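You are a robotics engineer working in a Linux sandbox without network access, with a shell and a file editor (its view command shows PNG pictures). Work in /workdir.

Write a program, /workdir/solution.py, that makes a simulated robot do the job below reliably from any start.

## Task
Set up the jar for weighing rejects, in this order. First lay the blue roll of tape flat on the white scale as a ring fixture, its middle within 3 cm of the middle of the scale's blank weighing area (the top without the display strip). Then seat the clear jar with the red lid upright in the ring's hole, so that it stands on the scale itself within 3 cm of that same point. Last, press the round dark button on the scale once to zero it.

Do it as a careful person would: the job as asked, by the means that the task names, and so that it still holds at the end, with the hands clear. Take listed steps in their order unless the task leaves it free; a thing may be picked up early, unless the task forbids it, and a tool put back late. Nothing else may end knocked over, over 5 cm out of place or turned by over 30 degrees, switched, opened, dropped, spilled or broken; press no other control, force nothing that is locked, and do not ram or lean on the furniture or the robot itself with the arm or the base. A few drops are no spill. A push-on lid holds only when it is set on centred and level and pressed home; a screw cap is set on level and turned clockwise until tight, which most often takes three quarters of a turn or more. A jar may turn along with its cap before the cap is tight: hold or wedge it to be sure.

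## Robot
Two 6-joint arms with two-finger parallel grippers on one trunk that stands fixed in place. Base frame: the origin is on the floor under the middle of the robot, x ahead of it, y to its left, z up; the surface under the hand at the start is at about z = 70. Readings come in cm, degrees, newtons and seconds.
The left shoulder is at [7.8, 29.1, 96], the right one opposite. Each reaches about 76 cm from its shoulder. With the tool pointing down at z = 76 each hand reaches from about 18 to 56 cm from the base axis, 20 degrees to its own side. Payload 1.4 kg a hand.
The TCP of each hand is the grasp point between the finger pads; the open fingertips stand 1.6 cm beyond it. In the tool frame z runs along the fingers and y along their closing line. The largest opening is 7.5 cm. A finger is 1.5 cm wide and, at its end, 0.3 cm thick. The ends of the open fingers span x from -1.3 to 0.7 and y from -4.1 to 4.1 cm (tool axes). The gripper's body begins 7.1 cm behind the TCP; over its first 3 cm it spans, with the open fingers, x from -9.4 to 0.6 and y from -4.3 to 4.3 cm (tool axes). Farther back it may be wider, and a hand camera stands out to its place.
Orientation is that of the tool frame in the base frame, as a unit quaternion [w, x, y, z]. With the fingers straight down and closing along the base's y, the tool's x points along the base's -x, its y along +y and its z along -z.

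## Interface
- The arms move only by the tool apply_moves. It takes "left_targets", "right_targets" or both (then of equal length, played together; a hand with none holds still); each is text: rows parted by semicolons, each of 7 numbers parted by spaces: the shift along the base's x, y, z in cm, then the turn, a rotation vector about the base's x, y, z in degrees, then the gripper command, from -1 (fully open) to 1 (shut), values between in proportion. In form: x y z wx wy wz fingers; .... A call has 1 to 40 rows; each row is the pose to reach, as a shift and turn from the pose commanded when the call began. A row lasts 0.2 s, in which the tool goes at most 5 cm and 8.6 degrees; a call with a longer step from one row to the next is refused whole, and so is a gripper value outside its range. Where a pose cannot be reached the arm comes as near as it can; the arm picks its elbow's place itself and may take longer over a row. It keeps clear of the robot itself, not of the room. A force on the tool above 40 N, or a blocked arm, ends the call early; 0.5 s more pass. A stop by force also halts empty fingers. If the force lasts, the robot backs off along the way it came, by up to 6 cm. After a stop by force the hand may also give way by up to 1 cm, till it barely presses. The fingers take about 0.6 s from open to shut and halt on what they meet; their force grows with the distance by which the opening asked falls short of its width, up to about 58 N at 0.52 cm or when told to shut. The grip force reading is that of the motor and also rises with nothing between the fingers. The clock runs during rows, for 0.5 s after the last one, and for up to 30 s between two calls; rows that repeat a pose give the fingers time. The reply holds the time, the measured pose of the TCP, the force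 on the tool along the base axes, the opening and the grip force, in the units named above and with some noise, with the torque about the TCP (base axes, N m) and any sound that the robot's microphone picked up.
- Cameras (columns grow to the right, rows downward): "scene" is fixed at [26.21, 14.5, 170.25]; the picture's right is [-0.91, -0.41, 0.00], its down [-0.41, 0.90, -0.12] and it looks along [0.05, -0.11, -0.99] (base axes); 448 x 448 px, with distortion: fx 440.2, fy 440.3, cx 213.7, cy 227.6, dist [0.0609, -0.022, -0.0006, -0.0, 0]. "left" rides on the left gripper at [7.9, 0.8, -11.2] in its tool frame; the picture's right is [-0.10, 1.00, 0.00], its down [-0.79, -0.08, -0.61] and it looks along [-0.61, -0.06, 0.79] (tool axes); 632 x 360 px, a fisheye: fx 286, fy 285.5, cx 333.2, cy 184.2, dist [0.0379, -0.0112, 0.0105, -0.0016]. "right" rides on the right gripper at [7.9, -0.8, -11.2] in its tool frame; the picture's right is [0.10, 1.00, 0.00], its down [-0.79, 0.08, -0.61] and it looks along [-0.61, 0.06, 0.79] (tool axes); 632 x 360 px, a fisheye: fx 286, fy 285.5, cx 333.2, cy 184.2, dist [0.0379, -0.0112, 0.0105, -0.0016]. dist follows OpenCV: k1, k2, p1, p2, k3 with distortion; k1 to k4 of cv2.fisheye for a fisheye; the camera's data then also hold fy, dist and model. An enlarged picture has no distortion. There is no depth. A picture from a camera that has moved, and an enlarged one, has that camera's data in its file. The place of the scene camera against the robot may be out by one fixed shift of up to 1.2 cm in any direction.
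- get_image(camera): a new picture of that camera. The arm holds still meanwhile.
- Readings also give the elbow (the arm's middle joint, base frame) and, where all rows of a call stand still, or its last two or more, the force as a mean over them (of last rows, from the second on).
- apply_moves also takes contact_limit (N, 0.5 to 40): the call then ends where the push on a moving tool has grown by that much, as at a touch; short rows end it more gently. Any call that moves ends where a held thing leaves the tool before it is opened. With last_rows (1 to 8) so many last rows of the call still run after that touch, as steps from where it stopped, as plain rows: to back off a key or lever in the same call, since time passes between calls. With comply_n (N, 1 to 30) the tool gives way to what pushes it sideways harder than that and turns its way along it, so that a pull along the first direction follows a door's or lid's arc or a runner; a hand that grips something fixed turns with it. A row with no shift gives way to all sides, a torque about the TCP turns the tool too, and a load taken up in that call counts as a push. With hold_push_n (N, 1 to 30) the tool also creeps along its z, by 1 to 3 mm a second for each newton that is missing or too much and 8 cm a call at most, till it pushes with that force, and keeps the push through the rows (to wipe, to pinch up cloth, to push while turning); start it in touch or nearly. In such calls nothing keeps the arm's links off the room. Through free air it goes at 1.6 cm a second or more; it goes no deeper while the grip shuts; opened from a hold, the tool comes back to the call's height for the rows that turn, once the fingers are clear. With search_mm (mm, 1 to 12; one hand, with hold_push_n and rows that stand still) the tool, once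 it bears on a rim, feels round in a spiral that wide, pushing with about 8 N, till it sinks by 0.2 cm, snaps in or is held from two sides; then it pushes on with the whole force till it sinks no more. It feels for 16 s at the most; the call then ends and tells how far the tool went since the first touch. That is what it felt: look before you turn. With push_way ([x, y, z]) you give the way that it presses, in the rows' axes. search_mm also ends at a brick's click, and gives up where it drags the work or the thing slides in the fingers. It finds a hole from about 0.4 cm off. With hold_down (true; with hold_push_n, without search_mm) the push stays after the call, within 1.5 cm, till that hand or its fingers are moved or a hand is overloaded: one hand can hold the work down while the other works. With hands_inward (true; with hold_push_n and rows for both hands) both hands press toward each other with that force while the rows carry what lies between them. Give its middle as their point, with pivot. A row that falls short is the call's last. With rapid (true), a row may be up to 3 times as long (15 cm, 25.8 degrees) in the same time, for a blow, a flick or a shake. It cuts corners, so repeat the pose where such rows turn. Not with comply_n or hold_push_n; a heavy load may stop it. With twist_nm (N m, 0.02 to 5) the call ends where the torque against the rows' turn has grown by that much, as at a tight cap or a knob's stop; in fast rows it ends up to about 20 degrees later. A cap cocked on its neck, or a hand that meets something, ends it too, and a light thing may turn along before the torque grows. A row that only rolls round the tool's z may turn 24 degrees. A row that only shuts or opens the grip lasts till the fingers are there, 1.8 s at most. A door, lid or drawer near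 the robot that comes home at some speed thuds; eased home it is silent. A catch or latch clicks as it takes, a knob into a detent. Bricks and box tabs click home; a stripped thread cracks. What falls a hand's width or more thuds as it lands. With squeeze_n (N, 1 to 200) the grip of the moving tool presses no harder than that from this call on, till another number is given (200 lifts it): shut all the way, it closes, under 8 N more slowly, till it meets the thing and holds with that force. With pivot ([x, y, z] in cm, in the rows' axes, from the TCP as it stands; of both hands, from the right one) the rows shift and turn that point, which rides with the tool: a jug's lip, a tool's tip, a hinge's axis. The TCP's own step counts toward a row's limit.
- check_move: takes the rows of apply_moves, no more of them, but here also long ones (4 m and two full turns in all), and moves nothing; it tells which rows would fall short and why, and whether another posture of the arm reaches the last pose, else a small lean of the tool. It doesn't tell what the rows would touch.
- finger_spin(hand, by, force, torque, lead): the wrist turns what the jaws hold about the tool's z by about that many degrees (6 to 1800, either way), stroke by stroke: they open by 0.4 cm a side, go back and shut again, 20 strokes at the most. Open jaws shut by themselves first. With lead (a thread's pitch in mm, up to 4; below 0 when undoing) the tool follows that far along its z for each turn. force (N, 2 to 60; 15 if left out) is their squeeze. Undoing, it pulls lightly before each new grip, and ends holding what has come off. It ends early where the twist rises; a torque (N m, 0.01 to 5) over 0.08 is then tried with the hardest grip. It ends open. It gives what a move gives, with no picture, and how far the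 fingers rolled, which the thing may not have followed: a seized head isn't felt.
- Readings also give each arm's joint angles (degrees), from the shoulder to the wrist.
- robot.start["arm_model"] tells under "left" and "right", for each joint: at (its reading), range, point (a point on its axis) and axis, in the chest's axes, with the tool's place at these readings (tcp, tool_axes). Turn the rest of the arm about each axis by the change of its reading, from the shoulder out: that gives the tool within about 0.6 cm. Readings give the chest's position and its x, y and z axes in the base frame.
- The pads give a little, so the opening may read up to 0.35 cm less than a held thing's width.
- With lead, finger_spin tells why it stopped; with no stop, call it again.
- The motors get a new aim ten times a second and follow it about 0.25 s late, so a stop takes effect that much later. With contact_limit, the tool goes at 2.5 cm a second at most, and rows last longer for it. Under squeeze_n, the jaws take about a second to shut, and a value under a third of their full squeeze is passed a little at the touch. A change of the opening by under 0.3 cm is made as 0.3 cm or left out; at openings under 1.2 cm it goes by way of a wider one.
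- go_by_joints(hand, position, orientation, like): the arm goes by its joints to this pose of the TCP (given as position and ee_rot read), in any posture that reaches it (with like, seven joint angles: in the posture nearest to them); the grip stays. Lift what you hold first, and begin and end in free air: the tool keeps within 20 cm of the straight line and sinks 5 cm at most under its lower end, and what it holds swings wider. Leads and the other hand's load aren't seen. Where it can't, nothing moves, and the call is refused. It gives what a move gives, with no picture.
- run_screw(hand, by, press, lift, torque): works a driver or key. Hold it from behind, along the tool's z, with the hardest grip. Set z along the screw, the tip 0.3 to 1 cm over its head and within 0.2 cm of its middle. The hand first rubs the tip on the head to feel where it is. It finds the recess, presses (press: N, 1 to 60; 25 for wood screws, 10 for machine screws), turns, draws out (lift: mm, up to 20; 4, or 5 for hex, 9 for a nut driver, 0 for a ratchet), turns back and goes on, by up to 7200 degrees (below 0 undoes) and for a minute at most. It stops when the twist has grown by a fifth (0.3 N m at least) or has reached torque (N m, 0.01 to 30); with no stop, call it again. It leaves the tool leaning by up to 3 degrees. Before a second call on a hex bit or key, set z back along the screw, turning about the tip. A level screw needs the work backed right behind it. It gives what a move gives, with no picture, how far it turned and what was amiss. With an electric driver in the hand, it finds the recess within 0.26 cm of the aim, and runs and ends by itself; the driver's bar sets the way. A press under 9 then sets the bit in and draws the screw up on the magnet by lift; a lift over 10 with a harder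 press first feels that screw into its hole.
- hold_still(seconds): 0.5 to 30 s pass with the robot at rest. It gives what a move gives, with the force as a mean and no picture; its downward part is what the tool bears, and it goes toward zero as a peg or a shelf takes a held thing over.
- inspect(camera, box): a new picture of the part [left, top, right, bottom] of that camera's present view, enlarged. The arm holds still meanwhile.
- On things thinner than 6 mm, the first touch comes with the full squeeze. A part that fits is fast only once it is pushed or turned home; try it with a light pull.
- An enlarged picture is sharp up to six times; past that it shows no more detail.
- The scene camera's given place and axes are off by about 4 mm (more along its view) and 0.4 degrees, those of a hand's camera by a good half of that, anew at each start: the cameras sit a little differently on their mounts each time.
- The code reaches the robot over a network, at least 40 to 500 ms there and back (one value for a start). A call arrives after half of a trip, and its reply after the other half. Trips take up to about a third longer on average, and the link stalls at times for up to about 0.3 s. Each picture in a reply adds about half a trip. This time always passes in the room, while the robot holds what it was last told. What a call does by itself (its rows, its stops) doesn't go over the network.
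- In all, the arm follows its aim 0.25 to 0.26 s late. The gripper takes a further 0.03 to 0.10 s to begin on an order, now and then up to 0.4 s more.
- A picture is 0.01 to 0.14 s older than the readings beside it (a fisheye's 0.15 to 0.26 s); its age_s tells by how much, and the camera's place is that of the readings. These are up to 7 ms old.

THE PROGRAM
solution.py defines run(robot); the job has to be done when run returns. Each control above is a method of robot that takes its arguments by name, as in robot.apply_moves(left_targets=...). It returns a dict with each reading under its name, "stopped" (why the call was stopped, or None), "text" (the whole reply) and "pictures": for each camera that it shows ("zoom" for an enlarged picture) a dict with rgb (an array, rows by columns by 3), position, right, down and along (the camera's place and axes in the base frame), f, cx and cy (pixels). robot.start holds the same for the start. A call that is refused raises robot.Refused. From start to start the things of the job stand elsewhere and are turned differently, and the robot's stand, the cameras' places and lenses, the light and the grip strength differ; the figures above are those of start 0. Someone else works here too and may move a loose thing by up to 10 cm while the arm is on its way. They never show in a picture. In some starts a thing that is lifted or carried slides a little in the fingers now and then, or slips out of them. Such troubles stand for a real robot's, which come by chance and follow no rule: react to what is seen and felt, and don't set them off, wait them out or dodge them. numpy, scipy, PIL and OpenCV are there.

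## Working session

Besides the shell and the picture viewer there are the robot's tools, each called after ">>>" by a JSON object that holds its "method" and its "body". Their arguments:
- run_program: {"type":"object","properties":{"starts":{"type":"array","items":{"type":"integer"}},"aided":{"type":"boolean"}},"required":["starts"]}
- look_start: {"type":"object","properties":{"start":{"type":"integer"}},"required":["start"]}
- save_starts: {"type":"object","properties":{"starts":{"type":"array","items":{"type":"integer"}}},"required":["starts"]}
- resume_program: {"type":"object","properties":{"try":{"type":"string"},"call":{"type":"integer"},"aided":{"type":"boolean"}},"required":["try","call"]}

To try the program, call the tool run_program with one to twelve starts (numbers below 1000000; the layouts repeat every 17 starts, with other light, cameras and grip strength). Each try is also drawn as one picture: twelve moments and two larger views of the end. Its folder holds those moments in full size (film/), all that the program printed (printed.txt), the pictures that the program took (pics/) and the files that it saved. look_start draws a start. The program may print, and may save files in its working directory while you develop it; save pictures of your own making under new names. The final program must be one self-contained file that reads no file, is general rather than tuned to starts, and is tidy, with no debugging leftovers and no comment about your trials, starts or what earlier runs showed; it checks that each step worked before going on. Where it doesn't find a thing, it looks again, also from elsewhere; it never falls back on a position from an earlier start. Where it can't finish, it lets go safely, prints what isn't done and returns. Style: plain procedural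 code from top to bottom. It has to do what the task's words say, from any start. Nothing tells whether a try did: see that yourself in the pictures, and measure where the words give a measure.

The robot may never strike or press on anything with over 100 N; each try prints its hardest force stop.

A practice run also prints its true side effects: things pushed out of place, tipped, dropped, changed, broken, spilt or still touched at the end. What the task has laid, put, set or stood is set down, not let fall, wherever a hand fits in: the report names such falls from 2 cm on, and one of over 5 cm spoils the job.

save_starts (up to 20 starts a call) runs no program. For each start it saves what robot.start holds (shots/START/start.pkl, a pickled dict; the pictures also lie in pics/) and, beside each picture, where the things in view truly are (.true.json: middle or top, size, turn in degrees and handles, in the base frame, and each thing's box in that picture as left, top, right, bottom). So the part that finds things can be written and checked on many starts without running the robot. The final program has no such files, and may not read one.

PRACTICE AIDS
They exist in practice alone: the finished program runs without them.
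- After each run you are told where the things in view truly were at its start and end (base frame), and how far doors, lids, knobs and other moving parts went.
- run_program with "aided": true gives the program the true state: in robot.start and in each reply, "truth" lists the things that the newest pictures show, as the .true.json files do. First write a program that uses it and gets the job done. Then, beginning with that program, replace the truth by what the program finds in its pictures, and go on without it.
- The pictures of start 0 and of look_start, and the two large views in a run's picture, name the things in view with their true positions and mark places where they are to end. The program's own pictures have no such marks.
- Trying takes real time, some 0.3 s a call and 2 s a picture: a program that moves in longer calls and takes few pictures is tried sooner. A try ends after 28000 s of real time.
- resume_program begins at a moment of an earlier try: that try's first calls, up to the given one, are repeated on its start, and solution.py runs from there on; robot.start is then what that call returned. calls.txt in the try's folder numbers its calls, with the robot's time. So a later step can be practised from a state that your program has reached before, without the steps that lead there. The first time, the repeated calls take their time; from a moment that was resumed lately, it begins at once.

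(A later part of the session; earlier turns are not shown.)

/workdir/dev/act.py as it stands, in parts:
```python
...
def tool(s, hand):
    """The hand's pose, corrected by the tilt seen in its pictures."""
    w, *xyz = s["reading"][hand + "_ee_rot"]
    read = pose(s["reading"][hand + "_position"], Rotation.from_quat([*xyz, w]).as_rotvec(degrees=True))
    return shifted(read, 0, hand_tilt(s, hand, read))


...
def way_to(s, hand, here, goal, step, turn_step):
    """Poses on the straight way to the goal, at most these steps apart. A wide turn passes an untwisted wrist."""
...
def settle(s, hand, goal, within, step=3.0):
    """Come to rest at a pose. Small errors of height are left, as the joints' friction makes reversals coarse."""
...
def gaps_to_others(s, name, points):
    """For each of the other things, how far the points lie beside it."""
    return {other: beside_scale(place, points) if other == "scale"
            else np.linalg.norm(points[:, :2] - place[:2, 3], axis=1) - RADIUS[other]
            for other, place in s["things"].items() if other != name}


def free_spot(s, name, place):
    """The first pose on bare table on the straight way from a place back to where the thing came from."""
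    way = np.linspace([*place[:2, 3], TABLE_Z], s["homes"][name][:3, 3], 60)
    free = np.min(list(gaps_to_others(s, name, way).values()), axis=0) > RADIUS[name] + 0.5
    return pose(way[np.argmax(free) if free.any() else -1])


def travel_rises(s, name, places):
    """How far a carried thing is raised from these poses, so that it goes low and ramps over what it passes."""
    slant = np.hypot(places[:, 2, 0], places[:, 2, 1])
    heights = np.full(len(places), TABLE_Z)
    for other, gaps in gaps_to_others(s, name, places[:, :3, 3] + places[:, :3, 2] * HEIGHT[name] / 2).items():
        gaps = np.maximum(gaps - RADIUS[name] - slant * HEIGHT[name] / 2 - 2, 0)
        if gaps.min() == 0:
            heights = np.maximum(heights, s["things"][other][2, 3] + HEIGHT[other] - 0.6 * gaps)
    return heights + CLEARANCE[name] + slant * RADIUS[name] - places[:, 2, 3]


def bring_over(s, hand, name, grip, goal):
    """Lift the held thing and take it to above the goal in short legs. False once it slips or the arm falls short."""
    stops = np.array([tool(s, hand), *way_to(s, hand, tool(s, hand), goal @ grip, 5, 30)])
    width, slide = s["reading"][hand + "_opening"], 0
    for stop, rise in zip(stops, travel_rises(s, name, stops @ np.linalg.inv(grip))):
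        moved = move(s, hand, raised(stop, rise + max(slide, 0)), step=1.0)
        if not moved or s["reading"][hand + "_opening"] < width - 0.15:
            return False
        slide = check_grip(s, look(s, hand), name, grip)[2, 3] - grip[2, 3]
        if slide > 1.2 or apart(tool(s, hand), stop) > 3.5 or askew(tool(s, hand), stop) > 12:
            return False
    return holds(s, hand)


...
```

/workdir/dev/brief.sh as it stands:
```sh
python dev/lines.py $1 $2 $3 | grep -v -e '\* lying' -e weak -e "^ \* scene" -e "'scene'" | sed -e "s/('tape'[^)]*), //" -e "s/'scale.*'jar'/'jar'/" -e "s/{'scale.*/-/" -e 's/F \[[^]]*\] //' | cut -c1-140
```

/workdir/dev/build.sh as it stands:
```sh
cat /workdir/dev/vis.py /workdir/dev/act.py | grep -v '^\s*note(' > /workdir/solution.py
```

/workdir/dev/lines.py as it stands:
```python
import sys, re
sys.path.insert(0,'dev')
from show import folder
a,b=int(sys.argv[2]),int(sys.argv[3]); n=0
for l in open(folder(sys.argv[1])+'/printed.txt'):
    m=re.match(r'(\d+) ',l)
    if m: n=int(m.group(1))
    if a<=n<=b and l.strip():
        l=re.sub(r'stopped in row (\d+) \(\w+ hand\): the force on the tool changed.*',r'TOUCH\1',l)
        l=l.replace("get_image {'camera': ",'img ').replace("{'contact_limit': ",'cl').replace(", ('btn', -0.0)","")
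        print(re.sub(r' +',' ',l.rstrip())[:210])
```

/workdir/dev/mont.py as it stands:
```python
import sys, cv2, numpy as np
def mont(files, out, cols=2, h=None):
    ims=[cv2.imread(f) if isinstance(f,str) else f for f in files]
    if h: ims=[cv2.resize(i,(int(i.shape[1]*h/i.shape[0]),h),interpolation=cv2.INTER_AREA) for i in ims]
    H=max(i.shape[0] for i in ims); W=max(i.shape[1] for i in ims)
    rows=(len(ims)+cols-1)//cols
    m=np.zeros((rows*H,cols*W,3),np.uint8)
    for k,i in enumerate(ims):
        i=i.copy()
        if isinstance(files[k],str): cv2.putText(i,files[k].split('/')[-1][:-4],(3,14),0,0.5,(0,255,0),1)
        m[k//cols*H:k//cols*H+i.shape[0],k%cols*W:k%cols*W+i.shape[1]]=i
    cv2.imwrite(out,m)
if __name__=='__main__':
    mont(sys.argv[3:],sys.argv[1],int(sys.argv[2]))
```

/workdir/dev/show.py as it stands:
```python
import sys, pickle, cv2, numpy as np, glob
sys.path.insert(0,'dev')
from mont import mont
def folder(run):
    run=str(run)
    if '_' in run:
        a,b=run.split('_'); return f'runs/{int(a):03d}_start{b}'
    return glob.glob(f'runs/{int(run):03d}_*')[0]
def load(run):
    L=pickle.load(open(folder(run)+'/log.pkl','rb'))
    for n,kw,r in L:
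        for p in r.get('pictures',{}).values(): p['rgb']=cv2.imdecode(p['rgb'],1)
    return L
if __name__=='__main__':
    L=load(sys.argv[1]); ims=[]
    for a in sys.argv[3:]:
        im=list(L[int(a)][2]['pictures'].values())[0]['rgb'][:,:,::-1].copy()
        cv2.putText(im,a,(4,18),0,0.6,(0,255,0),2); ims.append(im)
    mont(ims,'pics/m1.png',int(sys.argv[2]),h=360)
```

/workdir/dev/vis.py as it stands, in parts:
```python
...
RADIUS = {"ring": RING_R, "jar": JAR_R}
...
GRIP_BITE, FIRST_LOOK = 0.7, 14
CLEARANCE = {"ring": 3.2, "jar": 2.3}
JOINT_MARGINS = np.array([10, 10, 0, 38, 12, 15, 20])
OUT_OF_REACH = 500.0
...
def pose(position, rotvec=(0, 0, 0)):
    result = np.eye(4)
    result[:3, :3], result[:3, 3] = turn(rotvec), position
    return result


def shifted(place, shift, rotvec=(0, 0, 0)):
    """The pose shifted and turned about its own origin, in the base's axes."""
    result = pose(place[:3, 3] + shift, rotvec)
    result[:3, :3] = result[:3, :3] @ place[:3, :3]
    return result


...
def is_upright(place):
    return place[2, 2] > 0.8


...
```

>>> {"method": "resume_program", "body": {"try": "runs/024_start208", "call": 98, "aided": true}}

```text
start 208: the program ran to its end; ended at 114 s after 2 calls; force stops 0; side effects: pick jar is still touched; picture: runs/026_start208/film.png
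truly, at the start (base frame, cm): masking tape middle [35.0, -25.9, 71.2], turned 148.0 degrees; kitchen scale pan top [46.8, 2.0, 71.8], turned -90.0 degrees; reject jar middle [33.3, 26.7, 74.4], turned -70.0 degrees; kitchen scale tare button middle [36.4, -3.5, 71.9], slid to -0.0 (shut 0.0, open 0.2); jar lid middle [33.3, 26.7, 78.4], turned -70.0 degrees; kitchen scale middle [45.0, 2.0, 70.9], turned -90.0 degrees; rubber stamp middle [63.0, 22.0, 73.4], turned -95.0 degrees; desk lamp middle [67.5, 31.6, 92.8], turned 20.0 degrees; index card middle [79.0, 23.0, 70.0], turned -88.0 degrees
truly, at the end (base frame, cm): masking tape middle [46.8, 2.3, 73.0], turned 177.0 degrees; kitchen scale pan top [46.8, 2.0, 71.8], turned -90.0 degrees; reject jar middle [40.5, 13.7, 74.4], turned -75.0 degrees; kitchen scale tare button middle [36.4, -3.5, 71.9], slid to -0.0 (shut 0.0, open 0.2); jar lid middle [40.5, 13.7, 78.4], turned -75.0 degrees; kitchen scale middle [45.0, 2.0, 70.9], turned -90.0 degrees; rubber stamp middle [63.0, 22.0, 73.4], turned -95.0 degrees; desk lamp middle [67.5, 31.6, 92.8], turned 20.0 degrees; index card middle [79.0, 23.0, 70.0], turned -88.0 degrees
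truly, parts that move: kitchen scale tare button slides from 0 (shut) to 2 (open) mm: -0 at the start, -0 to -0 on the way, -0 at the end
[('masking tape', [46.8, 2.3, 73.0], 0), ('reject jar', [40.5, 13.7, 74.4], 0), ('kitchen scale', [45.0, 2.0, 70.9], 0)]
[40.38, 12.87, 75.19] 6.32 [1.5, 2.9, 2.2]
```

>>> {"method": "resume_program", "body": {"try": "runs/024_start208", "call": 100, "aided": true}}

```text
start 208: the program ran to its end; ended at 117 s after 2 calls; force stops 0; side effects: pick jar is still touched; tape doesn't lie flat; picture: runs/027_start208/film.png
truly, at the start (base frame, cm): masking tape middle [35.0, -25.9, 71.2], turned 148.0 degrees; kitchen scale pan top [46.8, 2.0, 71.8], turned -90.0 degrees; reject jar middle [33.3, 26.7, 74.4], turned -70.0 degrees; kitchen scale tare button middle [36.4, -3.5, 71.9], slid to -0.0 (shut 0.0, open 0.2); jar lid middle [33.3, 26.7, 78.4], turned -70.0 degrees; kitchen scale middle [45.0, 2.0, 70.9], turned -90.0 degrees; rubber stamp middle [63.0, 22.0, 73.4], turned -95.0 degrees; desk lamp middle [67.5, 31.6, 92.8], turned 20.0 degrees; index card middle [79.0, 23.0, 70.0], turned -88.0 degrees
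truly, at the end (base frame, cm): masking tape middle [46.5, 1.7, 73.8], turned 179.0 degrees; kitchen scale pan top [46.5, 1.5, 72.5], turned -88.0 degrees; reject jar middle [39.7, 13.0, 76.7], turned -75.0 degrees; kitchen scale tare button middle [36.4, -4.4, 72.0], slid to -0.0 (shut 0.0, open 0.2); jar lid middle [39.9, 13.2, 80.7], turned -75.0 degrees; kitchen scale middle [44.7, 1.6, 71.6], turned -88.0 degrees; desk lamp middle [67.5, 31.6, 92.8], turned 20.0 degrees; index card middle [79.0, 23.0, 70.0], turned -88.0 degrees
truly, parts that move: kitchen scale tare button slides from 0 (shut) to 2 (open) mm: -0 at the start, -0 to -0 on the way, -0 at the end
[('masking tape', [46.5, 1.7, 73.8], 6), ('reject jar', [39.8, 13.0, 76.7], 3), ('kitchen scale', [44.7, 1.6, 71.6], 6)]
[39.72, 12.19, 77.68] 6.32 [0.2, -0.4, -4.5]
```

>>> {"method": "resume_program", "body": {"try": "runs/024_start208", "call": 102, "aided": true}}

```text
start 208: the program ran to its end; ended at 119 s after 2 calls; force stops 0; side effects: pick jar is still touched; picture: runs/028_start208/film.png
truly, at the start (base frame, cm): masking tape middle [35.0, -25.9, 71.2], turned 148.0 degrees; kitchen scale pan top [46.8, 2.0, 71.8], turned -90.0 degrees; reject jar middle [33.3, 26.7, 74.4], turned -70.0 degrees; kitchen scale tare button middle [36.4, -3.5, 71.9], slid to -0.0 (shut 0.0, open 0.2); jar lid middle [33.3, 26.7, 78.4], turned -70.0 degrees; kitchen scale middle [45.0, 2.0, 70.9], turned -90.0 degrees; rubber stamp middle [63.0, 22.0, 73.4], turned -95.0 degrees; desk lamp middle [67.5, 31.6, 92.8], turned 20.0 degrees; index card middle [79.0, 23.0, 70.0], turned -88.0 degrees
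truly, at the end (base frame, cm): masking tape middle [46.6, 0.7, 73.0], turned 179.0 degrees; kitchen scale pan top [46.5, 1.8, 71.8], turned -88.0 degrees; reject jar middle [42.5, 10.6, 82.7], turned -75.0 degrees; kitchen scale tare button middle [36.4, -4.2, 71.9], slid to -0.0 (shut 0.0, open 0.2); jar lid middle [42.4, 10.5, 86.7], turned -75.0 degrees; kitchen scale middle [44.7, 1.7, 70.9], turned -88.0 degrees; rubber stamp middle [63.0, 22.0, 73.4], turned -95.0 degrees; desk lamp middle [67.5, 31.6, 92.8], turned 20.0 degrees; index card middle [79.0, 23.0, 70.0], turned -88.0 degrees
truly, parts that move: kitchen scale tare button slides from 0 (shut) to 2 (open) mm: -0 at the start, -0 to -0 on the way, -0 at the end
[('masking tape', [46.6, 0.7, 73.0], 0), ('reject jar', [42.5, 10.6, 82.7], 1), ('kitchen scale', [44.7, 1.7, 70.9], 0)]
[42.5, 9.6, 83.44] 6.32 [5.2, 5.6, -0.2]
```

```bash
cd /workdir && python - <<'EOF'
def sub(path, pairs):
    s=open(path).read()
    for a,b in pairs:
        assert s.count(a)==1,(a,s.count(a))
        s=s.replace(a,b)
    open(path,'w').write(s)
sub('dev/vis.py',[('''CLEARANCE = {"ring": 3.2, "jar": 2.3}
''','''CLEARANCE, SIDE_GAP = {"ring": 3.2, "jar": 2.3}, 2.2
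''')])
sub('dev/act.py',[
('axis=0) > RADIUS[name] + 0.5','axis=0) > RADIUS[name] + SIDE_GAP'),
('''def travel_rises(s, name, places):''','''def sidestep(s, name, place):
    """The level shift that takes an upright thing off a close neighbour, so that lifting it drags nothing along."""
    shift = np.zeros(3)
    for gap, *nearby in gaps_to_others(s, name, place[:3, 3] + 0.01 * np.eye(4)[:, 1:]).values():
        if is_upright(place) and abs(gap - RADIUS[name]) < SIDE_GAP:
            shift += (SIDE_GAP - max(gap - RADIUS[name], 0)) * np.subtract(nearby, gap) / 0.01
    return shift


def travel_rises(s, name, places):'''),
('''    stops = np.array([tool(s, hand), *way_to(s, hand, tool(s, hand), goal @ grip, 5, 30)])
''','''    start = shifted(tool(s, hand), sidestep(s, name, tool(s, hand) @ np.linalg.inv(grip)))
    stops = np.array([start, *way_to(s, hand, start, goal @ grip, 5, 30)])
'''),
])
EOF
sh dev/build.sh; python - <<'EOF'
import sys; sys.path.insert(0,'/workdir')
import numpy as np, solution as S
s={'things':{'scale':S.pose([45,2,70]),'ring':S.pose([46.8,2,71.8])}}
for p in ([40.5,13.7,70],[40.5,15,70],[40.5,17,70],[46.8,2,71.8],[38,2,71.8],[31,2,70]):
    print(p,S.sidestep(s,'jar',S.pose(p)).round(2))
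EOF
cat dev/scen.py; grep -h '^SCENARIOS' runs/019_start0/solution.py
```

```text
[40.5, 13.7, 70] [0.  2.2 0. ]
[40.5, 15, 70] [0.  0.9 0. ]
[40.5, 17, 70] [0. 0. 0.]
[46.8, 2, 71.8] [0. 0. 0.]
[38, 2, 71.8] [-2.2  0.   0. ]
[31, 2, 70] [-2.2  0.   0. ]


# dev only: first put a thing somewhere awkward, then run the program afresh
_plain = _run
def _misplace(s, name, offset):
    survey(s); s["homes"] = {n: pose([*s["things"][n][:2, 3], TABLE_Z]) for n in RADIUS}
    pan = pose(placed(PAN, s["things"]["scale"]))
    if name == "jar":
        for _ in range(4):
            if not s["done"]["ring"]: s["done"]["ring"] = carry(s, "ring", pan, onto="scale"); survey(s)
    goal = pan if name == "ring" else s["things"]["ring"]
    _, (hand, grip) = plan_carry(s, name, goal)
    for _ in range(3):
        got = pick(s, hand, name, grip)
        if got is not None: break
        survey(s); _, (hand, grip) = plan_carry(s, name, goal)
    goal = best_turn(s, hand, name, goal, got)[1].copy()
    if not bring_over(s, hand, name, got, goal):
        let_go(s, hand, GRIP_OPENING[name], put_aside(s, hand, name, got)); print('SLIPPED'); return
    if name == "jar": goal[:3, 3] = locate(s, look(s, hand), ("ring",)).get("ring", goal)[:3, 3]
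    settle(s, hand, shifted(goal, offset) @ got, 0.3)
    set_fingers(s, hand, GRIP_WIDTH[name] + 0.5); set_fingers(s, hand, GRIP_OPENING[name])
    move(s, hand, raised(tool(s, hand), 2.0), step=1.0)
    print('MISPLACED', name, offset)
_arrange = arrange
def arrange(s):
    if "homes" not in s:
        k = int(abs(s["reading"]["left_position"][0]) * 100) % len(SCENARIOS)
        _misplace(s, *SCENARIOS[k])
    return _arrange(s)
SCENARIOS=[("jar",[0,1.5,3.5]),("jar",[1.8,0,3.5]),("jar",[0,3.2,3.5]),("jar",[0,10,1.5]),("jar",[-1.2,1.2,3.5]),("jar",[0,5.5,3.5])]
```

```bash
cd /workdir && python - <<'EOF'
s=open('dev/scen.py').read()
s=s.replace("    settle(s, hand, shifted(goal, offset) @ got, 0.3)\n","    settle(s, hand, shifted(goal, [*offset[:2], max(offset[2], 4.5)]) @ got, 0.3)\n    settle(s, hand, shifted(goal, offset) @ got, 0.3, step=1.0)\n")
open('dev/scen.py','w').write(s)
EOF
(cat dev/vis.py dev/act.py dev/wrap.py dev/scen.py; echo 'SCENARIOS=[("jar",[-5,11.9,-1.5]),("jar",[0,11.9,-1.5]),("jar",[-5,-11.9,-1.5]),("jar",[-16.2,3,-1.5]),("jar",[-7,11.8,-1.5])]') > solution.py; python -c "import solution"
```

```text
(no output)
```

>>> {"method": "run_program", "body": {"starts": [60,61,62,63,64,65], "aided": true}}

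```text
start 60: the program ran to its end; ended at 135 s after 112 calls; force stops 0; side effects: none; picture: runs/029_start60/film.png
truly, at the start (base frame, cm): masking tape middle [35.1, -26.8, 71.2], turned -96.0 degrees; kitchen scale pan top [46.8, 7.0, 71.8], turned -90.0 degrees; reject jar middle [34.8, 36.5, 74.4], turned -115.0 degrees; kitchen scale tare button middle [36.4, 1.5, 71.9], slid to -0.0 (shut 0.0, open 0.2); jar lid middle [34.8, 36.5, 78.4], turned -115.0 degrees; kitchen scale middle [45.0, 7.0, 70.9], turned -90.0 degrees; rubber stamp middle [63.0, 27.0, 73.4], turned -95.0 degrees; desk lamp middle [67.5, 36.6, 92.8], turned 20.0 degrees; green parts tray middle [66.5, -26.0, 71.7], turned 84.0 degrees
truly, at the end (base frame, cm): masking tape middle [46.9, 7.6, 73.0], turned -53.0 degrees; kitchen scale pan top [46.8, 7.0, 71.8], turned -90.0 degrees; reject jar middle [30.0, 10.0, 74.9], turned -159.0 degrees; kitchen scale tare button middle [36.4, 1.5, 71.9], slid to -0.0 (shut 0.0, open 0.2); jar lid middle [28.9, 10.1, 78.7], turned -159.0 degrees; kitchen scale middle [45.0, 7.0, 70.9], turned -90.0 degrees; rubber stamp middle [63.0, 27.0, 73.4], turned -95.0 degrees; green parts tray middle [66.5, -26.0, 71.7], turned 84.0 degrees; desk lamp middle [67.5, 36.6, 92.8], turned 20.0 degrees
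truly, parts that move: kitchen scale tare button slides from 0 (shut) to 2 (open) mm: -0 at the start, -0 to -0 on the way, -0 at the end; cord lock button slides from 0 (shut) to 3 (open) mm: -0 at the start, -0 to -0 on the way, -0 at the end; desk lamp switch slides from 0 (shut) to 2 (open) mm: -0 at the start, -0 to -0 on the way, -0 at the end

start 61: the program ran to its end; ended at 297 s after 210 calls; force stops 0; side effects: none; picture: runs/029_start61/film.png
truly, at the start (base frame, cm): masking tape middle [37.1, -16.9, 71.2], turned 134.0 degrees; kitchen scale pan top [46.8, 2.0, 71.8], turned -90.0 degrees; reject jar middle [40.7, 31.6, 74.4], turned -15.0 degrees; kitchen scale tare button middle [36.4, -3.5, 71.9], slid to -0.0 (shut 0.0, open 0.2); jar lid middle [40.7, 31.6, 78.4], turned -15.0 degrees; kitchen scale middle [45.0, 2.0, 70.9], turned -90.0 degrees; rubber stamp middle [63.0, 22.0, 73.4], turned -95.0 degrees; desk lamp middle [67.5, 31.6, 92.8], turned 20.0 degrees
truly, at the end (base frame, cm): masking tape middle [47.1, 1.8, 73.0], turned 117.0 degrees; kitchen scale pan top [46.8, 2.0, 71.8], turned -90.0 degrees; reject jar middle [30.0, 4.5, 74.9], turned -49.0 degrees; kitchen scale tare button middle [36.4, -3.5, 71.9], slid to -0.0 (shut 0.0, open 0.2); jar lid middle [28.9, 4.8, 78.7], turned -49.0 degrees; desk lamp middle [67.5, 31.6, 92.8], turned 20.0 degrees; rubber stamp middle [63.0, 22.0, 73.4], turned -95.0 degrees; kitchen scale middle [45.0, 2.0, 70.9], turned -90.0 degrees; green parts tray middle [66.5, -31.0, 71.7], turned 84.0 degrees
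truly, parts that move: kitchen scale tare button slides from 0 (shut) to 2 (open) mm: -0 at the start, -0 to -0 on the way, -0 at the end; cord lock button slides from 0 (shut) to 3 (open) mm: -0 at the start, -0 to -0 on the way, -0 at the end; desk lamp switch slides from 0 (shut) to 2 (open) mm: -0 at the start, -0 to -0 on the way, -0 at the end

start 62: the program ran to its end; ended at 217 s after 180 calls; force stops 4, the hardest at 40 N; side effects: none; picture: runs/029_start62/film.png
truly, at the start (base frame, cm): masking tape middle [39.1, -35.3, 71.2], turned -3.0 degrees; kitchen scale pan top [36.8, -3.0, 71.8], turned -90.0 degrees; reject jar middle [35.2, 15.1, 74.4], turned 133.0 degrees; kitchen scale tare button middle [26.4, -8.5, 71.9], slid to -0.0 (shut 0.0, open 0.2); jar lid middle [35.2, 15.1, 78.4], turned 133.0 degrees; green parts tray middle [56.5, -36.0, 71.7], turned 84.0 degrees; kitchen scale middle [35.0, -3.0, 70.9], turned -90.0 degrees; finished cord lock middle [65.8, -24.9, 70.8], turned -167.0 degrees; cord lock button middle [66.0, -25.5, 70.8], slid to -0.0 (shut 0.0, open 0.3); cord lock button middle [65.1, -21.2, 70.8], slid to -0.0 (shut 0.0, open 0.3); finished cord lock middle [65.7, -21.0, 70.8], turned 109.0 degrees; rubber stamp middle [53.0, 17.0, 73.4], turned -95.0 degrees; finished cord lock middle [65.9, -17.2, 70.8], turned -132.0 degrees; white parts tray middle [55.5, -55.0, 71.5], turned 93.0 degrees; cord lock button middle [66.3, -17.7, 70.8], slid to -0.0 (shut 0.0, open 0.3); blue parts tray middle [68.0, -21.0, 71.7], turned 94.0 degrees
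truly, at the end (base frame, cm): masking tape middle [36.7, -2.6, 73.0], turned 47.0 degrees; kitchen scale pan top [36.8, -3.0, 71.8], turned -90.0 degrees; reject jar middle [36.8, -2.9, 76.2], turned -62.0 degrees; kitchen scale tare button middle [26.4, -8.5, 71.9], slid to -0.0 (shut 0.0, open 0.2); desk lamp middle [57.5, 26.6, 92.8], turned 20.0 degrees; jar lid middle [36.8, -2.9, 80.2], turned -62.0 degrees; rubber stamp middle [53.0, 17.0, 73.4], turned -95.0 degrees; green parts tray middle [56.5, -36.0, 71.7], turned 84.0 degrees; desk lamp switch middle [59.4, 34.9, 72.2], slid to -0.0 (shut 0.0, open 0.2); kitchen scale middle [35.0, -3.0, 70.9], turned -90.0 degrees; white parts tray middle [55.5, -55.0, 71.5], turned 93.0 degrees; finished cord lock middle [65.8, -24.9, 70.8], turned -167.0 degrees; cord lock button middle [66.0, -25.5, 70.8], slid to -0.0 (shut 0.0, open 0.3); cord lock button middle [65.1, -21.2, 70.8], slid to -0.0 (shut 0.0, open 0.3); finished cord lock middle [65.7, -21.0, 70.8], turned 109.0 degrees; finished cord lock middle [65.9, -17.2, 70.8], turned -132.0 degrees
truly, parts that move: kitchen scale tare button slides from 0 (shut) to 2 (open) mm: -0 at the start, -0 to 2 on the way, -0 at the end; cord lock button slides from 0 (shut) to 3 (open) mm: -0 at the start, -0 to -0 on the way, -0 at the end; desk lamp switch slides from 0 (shut) to 2 (open) mm: -0 at the start, -0 to -0 on the way, -0 at the end

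start 63: the program ran to its end; ended at 164 s after 131 calls; force stops 0; side effects: none; picture: runs/029_start63/film.png
truly, at the start (base frame, cm): masking tape middle [47.2, -27.7, 71.2], turned 170.0 degrees; kitchen scale pan top [41.8, 2.0, 71.8], turned -90.0 degrees; reject jar middle [35.4, 34.2, 74.4], turned -4.0 degrees; kitchen scale tare button middle [31.4, -3.5, 71.9], slid to -0.0 (shut 0.0, open 0.2); jar lid middle [35.4, 34.2, 78.4], turned -4.0 degrees; kitchen scale middle [40.0, 2.0, 70.9], turned -90.0 degrees; rubber stamp middle [58.0, 22.0, 73.4], turned -95.0 degrees; desk lamp middle [62.5, 31.6, 92.8], turned 20.0 degrees; white parts tray middle [60.5, -50.0, 71.5], turned 93.0 degrees
truly, at the end (base frame, cm): masking tape middle [41.9, 2.2, 73.0], turned -162.0 degrees; kitchen scale pan top [41.8, 2.0, 71.8], turned -90.0 degrees; reject jar middle [42.3, 2.0, 76.2], turned -64.0 degrees; kitchen scale tare button middle [31.4, -3.5, 71.9], slid to -0.0 (shut 0.0, open 0.2); desk lamp middle [62.5, 31.6, 92.8], turned 20.0 degrees; jar lid middle [42.3, 2.0, 80.2], turned -64.0 degrees; rubber stamp middle [58.0, 22.0, 73.4], turned -95.0 degrees; kitchen scale middle [40.0, 2.0, 70.9], turned -90.0 degrees; green parts tray middle [61.5, -31.0, 71.7], turned 84.0 degrees; desk lamp switch middle [64.4, 39.9, 72.2], slid to -0.0 (shut 0.0, open 0.2); white parts tray middle [60.5, -50.0, 71.5], turned 93.0 degrees
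truly, parts that move: kitchen scale tare button slides from 0 (shut) to 2 (open) mm: -0 at the start, -0 to 2 on the way, -0 at the end; desk lamp switch slides from 0 (shut) to 2 (open) mm: -0 at the start, -0 to -0 on the way, -0 at the end; cord lock button slides from 0 (shut) to 3 (open) mm: -0 at the start, -0 to -0 on the way, -0 at the end

start 64: the program ran to its end; ended at 159 s after 148 calls; force stops 0; side effects: none; picture: runs/029_start64/film.png
truly, at the start (base frame, cm): masking tape middle [45.8, -17.5, 71.2], turned 90.0 degrees; kitchen scale pan top [41.8, 7.0, 71.8], turned -90.0 degrees; reject jar middle [39.1, 40.5, 74.4], turned 157.0 degrees; kitchen scale tare button middle [31.4, 1.5, 71.9], slid to -0.0 (shut 0.0, open 0.2); kitchen scale middle [40.0, 7.0, 70.9], turned -90.0 degrees; jar lid middle [39.1, 40.5, 78.4], turned 157.0 degrees; white parts tray middle [60.5, -45.0, 71.5], turned 93.0 degrees; rubber stamp middle [58.0, 27.0, 73.4], turned -95.0 degrees; green parts tray middle [61.5, -26.0, 71.7], turned 84.0 degrees; cord lock plunger middle [70.9, -43.2, 70.2], turned -62.0 degrees; cord lock plunger middle [71.9, -45.2, 70.2], turned -36.0 degrees; cord lock plunger middle [71.7, -41.3, 70.2], turned 41.0 degrees; cord lock housing middle [72.8, -42.9, 70.4], turned 104.0 degrees; desk lamp middle [62.5, 36.6, 92.8], turned 20.0 degrees; cord lock housing middle [73.8, -42.9, 71.1], turned -133.0 degrees; cord lock plunger middle [72.6, -39.3, 70.2], turned 18.0 degrees
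truly, at the end (base frame, cm): masking tape middle [42.0, 7.2, 73.0], turned 106.0 degrees; kitchen scale pan top [41.8, 7.0, 71.8], turned -90.0 degrees; reject jar middle [42.0, 7.1, 76.2], turned 121.0 degrees; kitchen scale tare button middle [31.4, 1.5, 71.9], slid to -0.0 (shut 0.0, open 0.2); jar lid middle [42.0, 7.1, 80.2], turned 121.0 degrees; desk lamp middle [62.5, 36.6, 92.8], turned 20.0 degrees; kitchen scale middle [40.0, 7.0, 70.9], turned -90.0 degrees; rubber stamp middle [58.0, 27.0, 73.4], turned -95.0 degrees; green parts tray middle [61.5, -26.0, 71.7], turned 84.0 degrees; white parts tray middle [60.5, -45.0, 71.5], turned 93.0 degrees; desk lamp switch middle [64.4, 44.9, 72.2], slid to -0.0 (shut 0.0, open 0.2)
truly, parts that move: kitchen scale tare button slides from 0 (shut) to 2 (open) mm: -0 at the start, -0 to 2 on the way, -0 at the end; desk lamp switch slides from 0 (shut) to 2 (open) mm: -0 at the start, -0 to -0 on the way, -0 at the end; cord lock button slides from 0 (shut) to 3 (open) mm: -0 at the start, -0 to -0 on the way, -0 at the end

start 65: the program ran to its end; ended at 258 s after 217 calls; force stops 0; side effects: none; picture: runs/029_start65/film.png
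truly, at the start (base frame, cm): masking tape middle [39.2, -24.5, 71.2], turned 127.0 degrees; kitchen scale pan top [41.8, 7.0, 71.8], turned -90.0 degrees; reject jar middle [43.2, 35.2, 74.4], turned 100.0 degrees; kitchen scale tare button middle [31.4, 1.5, 71.9], slid to -0.0 (shut 0.0, open 0.2); jar lid middle [43.2, 35.2, 78.4], turned 100.0 degrees; kitchen scale middle [40.0, 7.0, 70.9], turned -90.0 degrees; rubber stamp middle [58.0, 27.0, 73.4], turned -95.0 degrees; desk lamp middle [62.5, 36.6, 92.8], turned 20.0 degrees; desk lamp switch middle [64.4, 45.0, 72.2], slid to -0.0 (shut 0.0, open 0.2)
truly, at the end (base frame, cm): masking tape middle [41.9, 7.2, 73.0], turned -148.0 degrees; kitchen scale pan top [41.8, 7.0, 71.8], turned -90.0 degrees; reject jar middle [41.9, 7.0, 76.2], turned 33.0 degrees; kitchen scale tare button middle [31.4, 1.5, 71.9], slid to -0.0 (shut 0.0, open 0.2); jar lid middle [41.9, 7.0, 80.2], turned 33.0 degrees; desk lamp middle [62.5, 36.6, 92.8], turned 20.0 degrees; rubber stamp middle [58.0, 27.0, 73.4], turned -95.0 degrees; kitchen scale middle [40.0, 7.0, 70.9], turned -90.0 degrees; green parts tray middle [61.5, -26.0, 71.7], turned 84.0 degrees; white parts tray middle [60.5, -45.0, 71.5], turned 93.0 degrees; desk lamp switch middle [64.4, 45.0, 72.2], slid to -0.0 (shut 0.0, open 0.2)
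truly, parts that move: kitchen scale tare button slides from 0 (shut) to 2 (open) mm: -0 at the start, -0 to 2 on the way, -0 at the end; desk lamp switch slides from 0 (shut) to 2 (open) mm: -0 at the start, -0 to -0 on the way, -0 at the end; cord lock button slides from 0 (shut) to 3 (open) mm: -0 at the start, -0 to -0 on the way, -0 at the end
```

```bash
cd /workdir && python dev/summ.py 29 | cut -c1-700; python dev/lines.py 29_60 84 112 | cut -c1-230
```

```text
029_start60 113 calls 133s 0.6@73.0 17.1@74.9 d17.1 MISPLACED jar [-16.2, 3, -1.5]Stopped, as there is no sign of the jar. Not done: seating the jar in the ring, zeroing the scale. 76 held  jar tilt 7 | 77 held  jar tilt 18
029_start61 211 calls 295s 0.4@73.0 17.0@74.9 d17.3 MISPLACED jar [-16.2, 3, -1.5]Stopped, as too many moves have failed. Not done: seating the jar in the ring, zeroing the scale. 8 MOVED tape [ 0.1 -5.1  0. ] tilt 0 | 9 MOVED tape [ 0.1 -4.2  0. ] tilt 0 | 55 let tape [ 0.2  0.1 -0.5] tilt 0 | 90 held  jar tilt 24 | 94 MOVED  jar [ 0.  -0.7  0. ] tilt 16
029_start62 181 calls 214s 0.4@73.0 0.1@76.2 d0.3 MISPLACED jar [-5, -11.9, -1.5]Done. 67 let  jar [-5.3 -9.6 -2.9] tilt 2 | 68 MOVED  jar [ 0.  -0.1 -2.5] tilt 1 | 69 STOP the force on the tool passed i | 70 STOP the force on the tool passed i | 71 let  jar [ 0.1 -0.5 -0.1] tilt 9 | 72 MOVED  jar [ 0.2 -0.6 -0.1] tilt 16 | 73 MOVED  jar [ 0.8 -0.8 -0.2] tilt 19 | 73 STOP the force on the tool passed i | 74 MOVED  jar [-0.1 -4.5 -2.1] tilt 103 | 74 STOP the force on the tool passed i | 75 MOVED  jar [ 0.4  0.8 -0.5] tilt 90 | 88 held  jar tilt 90 | 168 click
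029_start63 132 calls 160s 0.2@73.0 0.5@76.2 d0.4 SLIPPEDDone. 119 click
029_start64 149 calls 157s 0.3@73.0 0.2@76.2 d0.1 MISPLACED jar [-16.2, 3, -1.5]Done. 76 held  jar tilt 16 | 136 click
029_start65 218 calls 254s 0.2@73.0 0.1@76.2 d0.2 MISPLACED jar [-5, 11.9, -1.5]Done. 19 STOP the held thing left the tool;  | 19 let tape [-1.   0.  -0.1] tilt 0 | 46 held tape tilt 6 | 152 STOP the held thing left the tool;  | 152 let  jar [ 1.2 -1.7 -4.3] tilt 7 | 153 MOVED  jar [ 0.   0.5 -0.3] tilt 0 | 205 click
84 t101.6 l 7 by [-0.47 21.52 8.93 2.34 12.2 30.74 -1. ] -> [31.12 31.96 95.46] F [-3.5, -0.9, -2.0] op 7.51 0.0
85 img 'scene'} [('tape', [46.9, 7.6, 73.0], 0), (' jar', [30.0, 10.0, 74.9], 17)]
 * weak [('jar', ([28.9, 9.2, 70. ]), 0.25)]
 * scene {'scale': (([45.21, 6.2 , 70.01]), -0.1, 0.81), 'ring': (([47.04, 6.83, 71.81]), 0, 1.0)}
86 img 'left'} [('tape', [46.9, 7.6, 73.0], 0), (' jar', [30.0, 10.0, 74.9], 17)]
 * weak [('jar', ([27.1, 9.5, 70. ]), 0.43)]
 * left [-0.34 -1.13 0. ] {'scale': (([43.03, 5.69, 69.78]), -4.3, 0.7), 'ring': (([44.99, 6.16, 71.58]), 0, 1.0)}
87 img 'right'} [('tape', [46.9, 7.6, 73.0], 0), (' jar', [30.0, 10.0, 74.9], 17)]
 * weak [('jar', ([31. , 10.4, 70. ]), 0.35)]
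 * right [-3.6 -2.49 0. ] {'scale': (([47.13, 6.3 , 69.77]), -2.8, 0.76), 'ring': (([48.99, 6.87, 71.57]), 0, 0.67)}
88 t105.3 l 5 by [-7.12 14.04 2.54 -1.76 1.19 -0.68 -1. ] -> [24.01 46.02 98.02] F [-2.0, -1.5, -1.3] op 7.51 0.1
89 t107.2 r 6 by [ -6.98 -14.01 3.75 0.1 -3.41 0.33 -1. ] -> [ 23.97 -45.91 97.87] F [-1.4, 1.6, -1.6] op 7.48 0.0
90 img 'scene'} [('tape', [46.9, 7.6, 73.0], 0), (' jar', [30.0, 10.0, 74.9], 17)]
 * weak [('jar', ([28.9, 9.2, 70. ]), 0.28)]
 * scene {'scale': (([45.21, 6.2 , 70.01]), -0.1, 0.8), 'ring': (([47.04, 6.83, 71.81]), 0, 1.0)}
91 img 'left'} [('tape', [46.9, 7.6, 73.0], 0), (' jar', [30.0, 10.0, 74.9], 17)]
 * weak [('jar', ([26.2, 9.5, 70. ]), 0.31)]
 * left [-0.71 -0.92 0. ] {'scale': (([42.06, 4.8 , 69.87]), -4.5, 0.63), 'ring': (([44.01, 5.27, 71.67]), 0, 0.85)}
92 img 'right'} [('tape', [46.9, 7.6, 73.0], 0), (' jar', [30.0, 10.0, 74.9], 17)]
 * right [-2.86 -2.55 0. ] {'scale': (([48.33, 6.19, 69.56]), -3.0, 0.76), 'ring': (([50.16, 6.73, 71.36]), 0, 0.31), 'jar': (([32.61, 11.09, 69.56]), 0, 0.58)}
 * plan jar 12 left [0.5 0.87 0. ] [ 0.15 -0.09 -0.98] [32.35 11.24 74.51]
93 t112.6 l 13 by [ 6.22 -33.55 -9.72 -2.17 -10.33 -30.01 -1. ] -> [30.02 12.68 88.31] F [-2.7, 2.4, -0.7] op 7.51 0.0
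94 img 'left'} [('tape', [46.9, 7.6, 73.0], 0), (' jar', [30.0, 10.0, 74.9], 17)]
 * weak [('jar', ([28.9, 9.8, 70. ]), 0.42)]
 * left [-0.48 -1.02 0. ] {'scale': (([44.68, 5.65, 69.94]), -4.7, 0.43), 'ring': (([46.62, 6.11, 71.74]), 0, 0.81)}
95 t114.6 l 3 by [ 2.33 -1.44 -4.6 0.81 -0.6 0.5 -1. ] -> [32.39 11.22 83.88] F [-2.3, 1.4, -0.3] op 7.51 0.1
96 img 'left'} [('tape', [46.9, 7.6, 73.0], 0), (' jar', [30.0, 10.0, 74.9], 17)]
 * left [-0.43 -0.95 0. ] {'scale': (([44.82, 5.86, 69.92]), -4.6, 0.34), 'ring': (([46.74, 6.29, 71.72]), 0, 0.65), 'jar': (([29.25, 9.91, 69.92]), 0, 0.54)}
97 t116.4 l 3 by [ 0. 0. 2.12 0. 0. 0. -1. ] -> [32.38 11.24 85.22] F [0.6, 0.6, -2.4] op 7.51 0.1
98 t118.5 l 7 by [-1.38 20.76 9.78 2. 9.22 30.07 -1. ] -> [31.24 31.78 95.33] F [-1.4, -0.8, -1.1] op 7.51 0.1
99 t120.2 r 5 by [ 6.99 13.94 -2.91 -1.19 2.65 0.21 -1. ] -> [ 30.41 -32.02 95.09] F [-3.1, 0.2, -0.5] op 7.48 0.0
100 img 'scene'} [('tape', [46.9, 7.6, 73.0], 0), (' jar', [30.0, 10.0, 74.9], 17)]
 * weak [('jar', ([28.9, 9.2, 70. ]), 0.28)]
 * scene {'scale': (([45.21, 6.2 , 70.01]), -0.1, 0.81), 'ring': (([47.04, 6.83, 71.81]), 0, 1.0)}
101 img 'left'} [('tape', [46.9, 7.6, 73.0], 0), (' jar', [30.0, 10.0, 74.9], 17)]
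 * weak [('jar', ([27.1, 9.8, 70. ]), 0.4)]
 * left [-0.28 -1.13 0. ] {'scale': (([43. , 5.69, 69.75]), -4.4, 0.68), 'ring': (([44.97, 6.15, 71.55]), 0, 1.0)}
102 img 'right'} [('tape', [46.9, 7.6, 73.0], 0), (' jar', [30.0, 10.0, 74.9], 17)]
 * weak [('jar', ([31.3, 11.3, 70. ]), 0.3)]
 * right [-3.45 -2.5 0. ] {'scale': (([47.12, 6.39, 69.83]), -2.7, 0.71), 'ring': (([48.96, 6.94, 71.63]), 0, 0.71)}
103 t124.1 l 6 by [-7.25 14.22 2.67 -1.46 0.92 0.12 -1. ] -> [23.91 45.98 98.32] F [-3.1, -2.5, -2.7] op 7.51 0.0
104 t125.8 r 5 by [ -6.43 -13.97 2.89 0.57 -2.8 -0.79 -1. ] -> [ 24.41 -46.13 97.96] F [-1.7, 1.2, -2.3] op 7.48 0.0
105 img 'scene'} [('tape', [46.9, 7.6, 73.0], 0), (' jar', [30.0, 10.0, 74.9], 17)]
 * weak [('jar', ([28.9, 9.2, 70. ]), 0.25)]
 * scene {'scale': (([45.21, 6.2 , 70.01]), -0.1, 0.81), 'ring': (([47.04, 6.83, 71.81]), 0, 1.0)}
106 img 'left'} [('tape', [46.9, 7.6, 73.0], 0), (' jar', [30.0, 10.0, 74.9], 17)]
 * weak [('jar', ([26.2, 9.5, 70. ]), 0.3)]
 * left [-0.69 -0.8 0. ] {'scale': (([42.04, 4.8 , 69.87]), -4.3, 0.59), 'ring': (([43.98, 5.26, 71.67]), 0, 0.87)}
107 img 'right'} [('tape', [46.9, 7.6, 73.0], 0), (' jar', [30.0, 10.0, 74.9], 17)]
 * weak [('jar', ([32.2, 8.3, 70. ]), 0.32)]
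 * right [-2.91 -2.55 0. ] {'scale': (([48.26, 6.12, 69.65]), -2.9, 0.77), 'ring': (([50.08, 6.69, 71.45]), 0, 0.27)}
108 t130.5 l 10 by [ 14.08 -29.98 -1.32 1.18 -0.45 -0.35 -1. ] -> [38.06 16. 97.04] F [-5.5, 2.2, -3.6] op 7.51 0.0
109 t133.2 r 10 by [13.58 30.14 -0.97 -1.65 4.18 1.03 -1. ] -> [ 37.87 -16.04 97.22] F [-5.1, -2.6, -2.7] op 7.48 0.1
110 img 'scene'} [('tape', [46.9, 7.6, 73.0], 0), (' jar', [30.0, 10.0, 74.9], 17)]
 * weak [('jar', ([28.9, 8.9, 70. ]), 0.15)]
 * scene {'scale': (([45.24, 6.21, 70.05]), -0.2, 0.8), 'ring': (([47.05, 6.84, 71.85]), 0, 1.0)}
111 img 'left'} [('tape', [46.9, 7.6, 73.0], 0), (' jar', [30.0, 10.0, 74.9], 17)]
 * left [ 0.16 -1.06 0. ] {'scale': (([44.17, 6.52, 69.91]), -4.7, 0.79), 'ring': (([46.1 , 6.94, 71.71]), 0, 0.92)}
112 img 'right'} [('tape', [46.9, 7.6, 73.0], 0), (' jar', [30.0, 10.0, 74.9], 17)]
 * weak [('jar', ([30.1, 11.3, 70. ]), 0.43)]
 * right [-4. -2.11 0. ] {'scale': (([46.03, 6.31, 70.01]), -2.9, 0.69), 'ring': (([47.93, 6.9 , 71.81]), 0, 0.89)}
Stopped, as there is no sign of the jar. Not done: seating the jar in the ring, zeroing the scale.
```

```bash
cd /workdir && python dev/show.py 29_60 3 85 86 87 94 96 111; python dev/lines.py 29_60 68 84 | cut -c1-200; python dev/brief.sh 2>/dev/null; sh dev/brief.sh 29_61 94 135
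```

```text
68 t80.0 l 6 by [ 1.74 -4.24 1.92 -0.09 -0.05 -6.7 -0.52] -> [43.15 15.41 82.38] F [-6.7, 3.6, -0.7] op 6.15 16.5
69 img 'left'} [('tape', [46.9, 7.6, 73.0], 0), (' jar', [43.5, 15.4, 81.5], 3)]
 * held jar 5.74374585807409
70 t82.2 l 6 by [ 1.75 -4.16 -0.04 -0.02 0.21 -6.53 -0.52] -> [44.98 11.32 82.44] F [-4.0, 2.3, 0.1] op 6.15 17.0
71 img 'left'} [('tape', [46.9, 7.6, 73.0], 0), (' jar', [45.3, 11.2, 81.5], 3)]
 * held jar 5.74374585807409
72 t84.4 l 6 by [ 1.7 -4.28 -0.1 -0.22 0.24 -6.43 -0.52] -> [46.67 7. 82.44] F [-5.3, 3.5, 0.1] op 6.15 16.6
73 img 'left'} [('tape', [46.9, 7.6, 73.0], 0), (' jar', [47.0, 6.9, 81.5], 2)]
 * held jar 5.69374585807409
74 img 'left'} [('tape', [46.9, 7.6, 73.0], 0), (' jar', [47.0, 6.9, 81.5], 2)]
 * weak [('scale', ([45.5, 6.5, 70. ]), 0.22)]
 * left [-0.68 -0.83 0. ] {'ring': (([47. , 7.39, 71.87]), 0, 0.52)}
75 t87.2 l 7 by [-16.22 3.59 -1.27 -0.77 -0.34 -0.02 -0.52] -> [30.42 10.54 80.55] F [3.7, -1.3, -1.9] op 6.15 17.2
76 t89.3 l 7 by [ 0.03 0.05 -5.38 -0.18 -1.08 0.52 -0.52] -> [30.61 10.34 76.6 ] F [0.2, 0.6, 8.1] op 6.15 16.4
77 t90.6 l 3 by [-0.16 0.25 -1.44 0.69 0.71 0.22 -0.52] -> [29.7 10.71 75.58] F [-2.3, 1.8, 13.9] op 6.12 16.6
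78 t91.7 l 2 by [ 0.75 -0.12 -0.05 -0.46 -1.49 -0.21 -0.52] -> [29.74 10.73 75.57] F [-6.4, 3.0, 16.4] op 6.12 16.4
79 t92.8 l 2 by [ 0.71 -0.14 -0.05 -0.46 -1.49 -0.21 -0.52] -> [29.78 10.73 75.55] F [-6.4, 1.7, 16.9] op 6.12 16.8
80 t94.5 l 4 by [ 0. 0. 0. 0. 0. 0. -0.84] -> [31.8 9.96 74.48] F [-1.0, -0.7, 3.1] op 6.94 0.0
81 t96.2 l 4 by [ 0. 0. 0. 0. 0. 0. -1.] -> [31.75 10.08 74.21] F [-0.8, 0.2, 2.2] op 7.51 0.1
82 t97.5 l 3 by [ 0. 0. 2. 0. 0. 0. -1.] -> [31.34 10.51 75.42] F [0.0, 0.3, -3.3] op 7.51 0.1
MISPLACED jar [-16.2, 3, -1.5]
83 t99.5 l 7 by [ 0. 0. 10.58 0. 0. 0. -1. ] -> [31.47 10.48 86.07] F [-0.7, 2.1, -1.6] op 7.51 0.0
84 t101.6 l 7 by [-0.47 21.52 8.93 2.34 12.2 30.74 -1. ] -> [31.12 31.96 95.46] F [-3.5, -0.9, -2.0] op 7.51 0.0
94 t114.1 l 4 by [ 0. 0. 0. 0. 0. 0. -1.] -> [32.17 3. 74.58] op 7.5 0.1
95 t115.4 l 3 by [ 0. 0. 2. 0. 0. 0. -1.] -> [31.75 3.49 75.38] op 7.5 0.1
MISPLACED jar [-16.2, 3, -1.5]
96 t117.5 l 7 by [ 0. 0. 10.62 0. 0. 0. -1. ] -> [32. 3.38 85.98] op 7.5 0.0
97 t120.0 l 9 by [-1. 28.62 9.02 3.61 12.16 29.09 -1. ] -> [31.26 31.81 95.71] op 7.5 0.1
99 img 'left'} [(' jar', [30.0, 4.5, 74.9], 16)]
 * left [1.44 2.87 0. ] -
100 img 'right'} [(' jar', [30.0, 4.5, 74.9], 16)]
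 * right [0.63 1.39 0. ] -
 * plan jar 11 left [0.71 0.71 0. ] [ 0.12 -0.12 -0.98] [29.33 6.2 74.34]
101 t125.1 l 10 by [ -3.65 -23.89 -7.58 -3.61 -7.56 -44.85 -1. ] -> [27.45 8.18 88.25] op 7.5 0.0
102 img 'left'} [(' jar', [30.0, 4.5, 74.9], 16)]
 * left [1.61 3.16 0. ] -
103 t127.2 l 3 by [ 1.88 -1.98 -4.71 -0.3 -0.42 -0.02 -1. ] -> [29.28 6.22 83.58] op 7.5 0.2
104 img 'left'} [(' jar', [30.0, 4.5, 74.9], 16)]
 * left [1.6 3.2 0. ] -
105 t129.4 l 3 by [ 0. 0. 2.42 0. 0. 0. -1. ] -> [29.26 6.21 85.14] op 7.5 0.0
106 t131.9 l 9 by [ 1.74 25.79 9.86 3.91 8.1 44.9 -1. ] -> [31.19 31.7 95.62] op 7.5 0.1
108 img 'left'} [(' jar', [30.0, 4.5, 74.9], 16)]
 * left [1.36 2.88 0. ] -
109 img 'right'} [(' jar', [30.0, 4.5, 74.9], 16)]
 * right [0.63 1.37 0. ] -
 * plan jar 22 right [-0.87 0.5 0. ] [ 0.17 0.3 -0.94] [29.4 5.75 74.28]
110 t137.7 r 13 by [ -4.21 33.34 -8.35 9.63 -17.46 59.6 -1. ] -> [26.73 1.47 87.4 ] op 7.5 0.1
111 img 'right'} [(' jar', [30.0, 4.5, 74.9], 16)]
 * right [-0.81 2.11 0. ] -
112 t139.9 r 4 by [ 2.67 4.28 -3.92 1.01 0.1 0.18 -1. ] -> [29.42 5.66 83.66] op 7.5 0.1
113 img 'right'} [(' jar', [30.0, 4.5, 74.9], 16)]
 * right [-1.01 2.22 0. ] -
114 t141.9 r 3 by [ 0. 0. 2.34 0. 0. 0. -1. ] -> [29.41 5.6 84.97] op 7.5 0.0
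115 t145.1 r 12 by [ 1.59 -37.6 10.03 -9.28 17.29 -59.36 -1. ] -> [ 30.98 -31.51 95.81] op 7.5 0.0
117 img 'left'} [(' jar', [30.0, 4.5, 74.9], 16)]
 * left [1.25 2.82 0. ] -
118 img 'right'} [(' jar', [30.0, 4.5, 74.9], 16)]
 * right [0.39 1.49 0. ] -
 * plan jar 43 left [0.97 0.26 0. ] [ 0.04 -0.17 -0.98] [29.46 6.28 74.33]
119 t150.6 l 14 by [ -2.4 -23.09 -7.54 -4.07 -8.05 -74.63 -1. ] -> [28.87 8.96 88.22] op 7.5 0.2
120 img 'left'} [(' jar', [30.0, 4.5, 74.9], 16)]
 * left [1.67 3.19 0. ] -
121 t152.6 l 3 by [ 0.59 -2.68 -4.69 -1.05 0.09 -0.6 -1. ] -> [29.69 6.13 83.91] op 7.5 0.1
122 img 'left'} [(' jar', [30.0, 4.5, 74.9], 16)]
 * left [1.82 3.31 0. ] -
123 t154.5 l 3 by [ 0. 0. 2.09 0. 0. 0. -1. ] -> [29.37 6.43 84.93] op 7.5 0.1
124 t158.0 l 14 by [ 1.63 25.57 10.07 4.82 8.85 75.26 -1. ] -> [31.05 31.43 95.51] op 7.5 0.1
126 img 'left'} [(' jar', [30.0, 4.5, 74.9], 16)]
 * left [1.31 2.95 0. ] -
127 img 'right'} [(' jar', [30.0, 4.5, 74.9], 16)]
 * right [0.62 1.34 0. ] -
 * plan jar 57 right [-0.26 0.97 0. ] [ 0.33 0.09 -0.94] [29.27 5.91 74.29]
128 t163.6 r 14 by [ -6.39 36.19 -8.4 1.98 -17.29 14.3 -1. ] -> [24.61 4.33 87.66] op 7.5 0.1
129 img 'right'} [(' jar', [30.0, 4.5, 74.9], 16)]
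 * right [0.4 2.34 0. ] -
130 t165.8 r 4 by [ 4.66 1.58 -4.17 0.84 -1.29 0.02 -1. ] -> [29.12 5.93 83.53] op 7.5 0.1
131 img 'right'} [(' jar', [30.0, 4.5, 74.9], 16)]
 * right [-0.25 3.06 0. ] -
132 t167.8 r 3 by [ 0. 0. 2.47 0. 0. 0. -1. ] -> [29.08 5.8 84.91] op 7.5 0.1
133 t170.7 r 11 by [ 1.92 -37.8 10.09 -2.49 18.45 -14.73 -1. ] -> [ 31.3 -31.67 95.83] op 7.5 0.0
135 img 'left'} [(' jar', [30.0, 4.5, 74.9], 16)]
 * left [1.22 2.86 0. ] -
```

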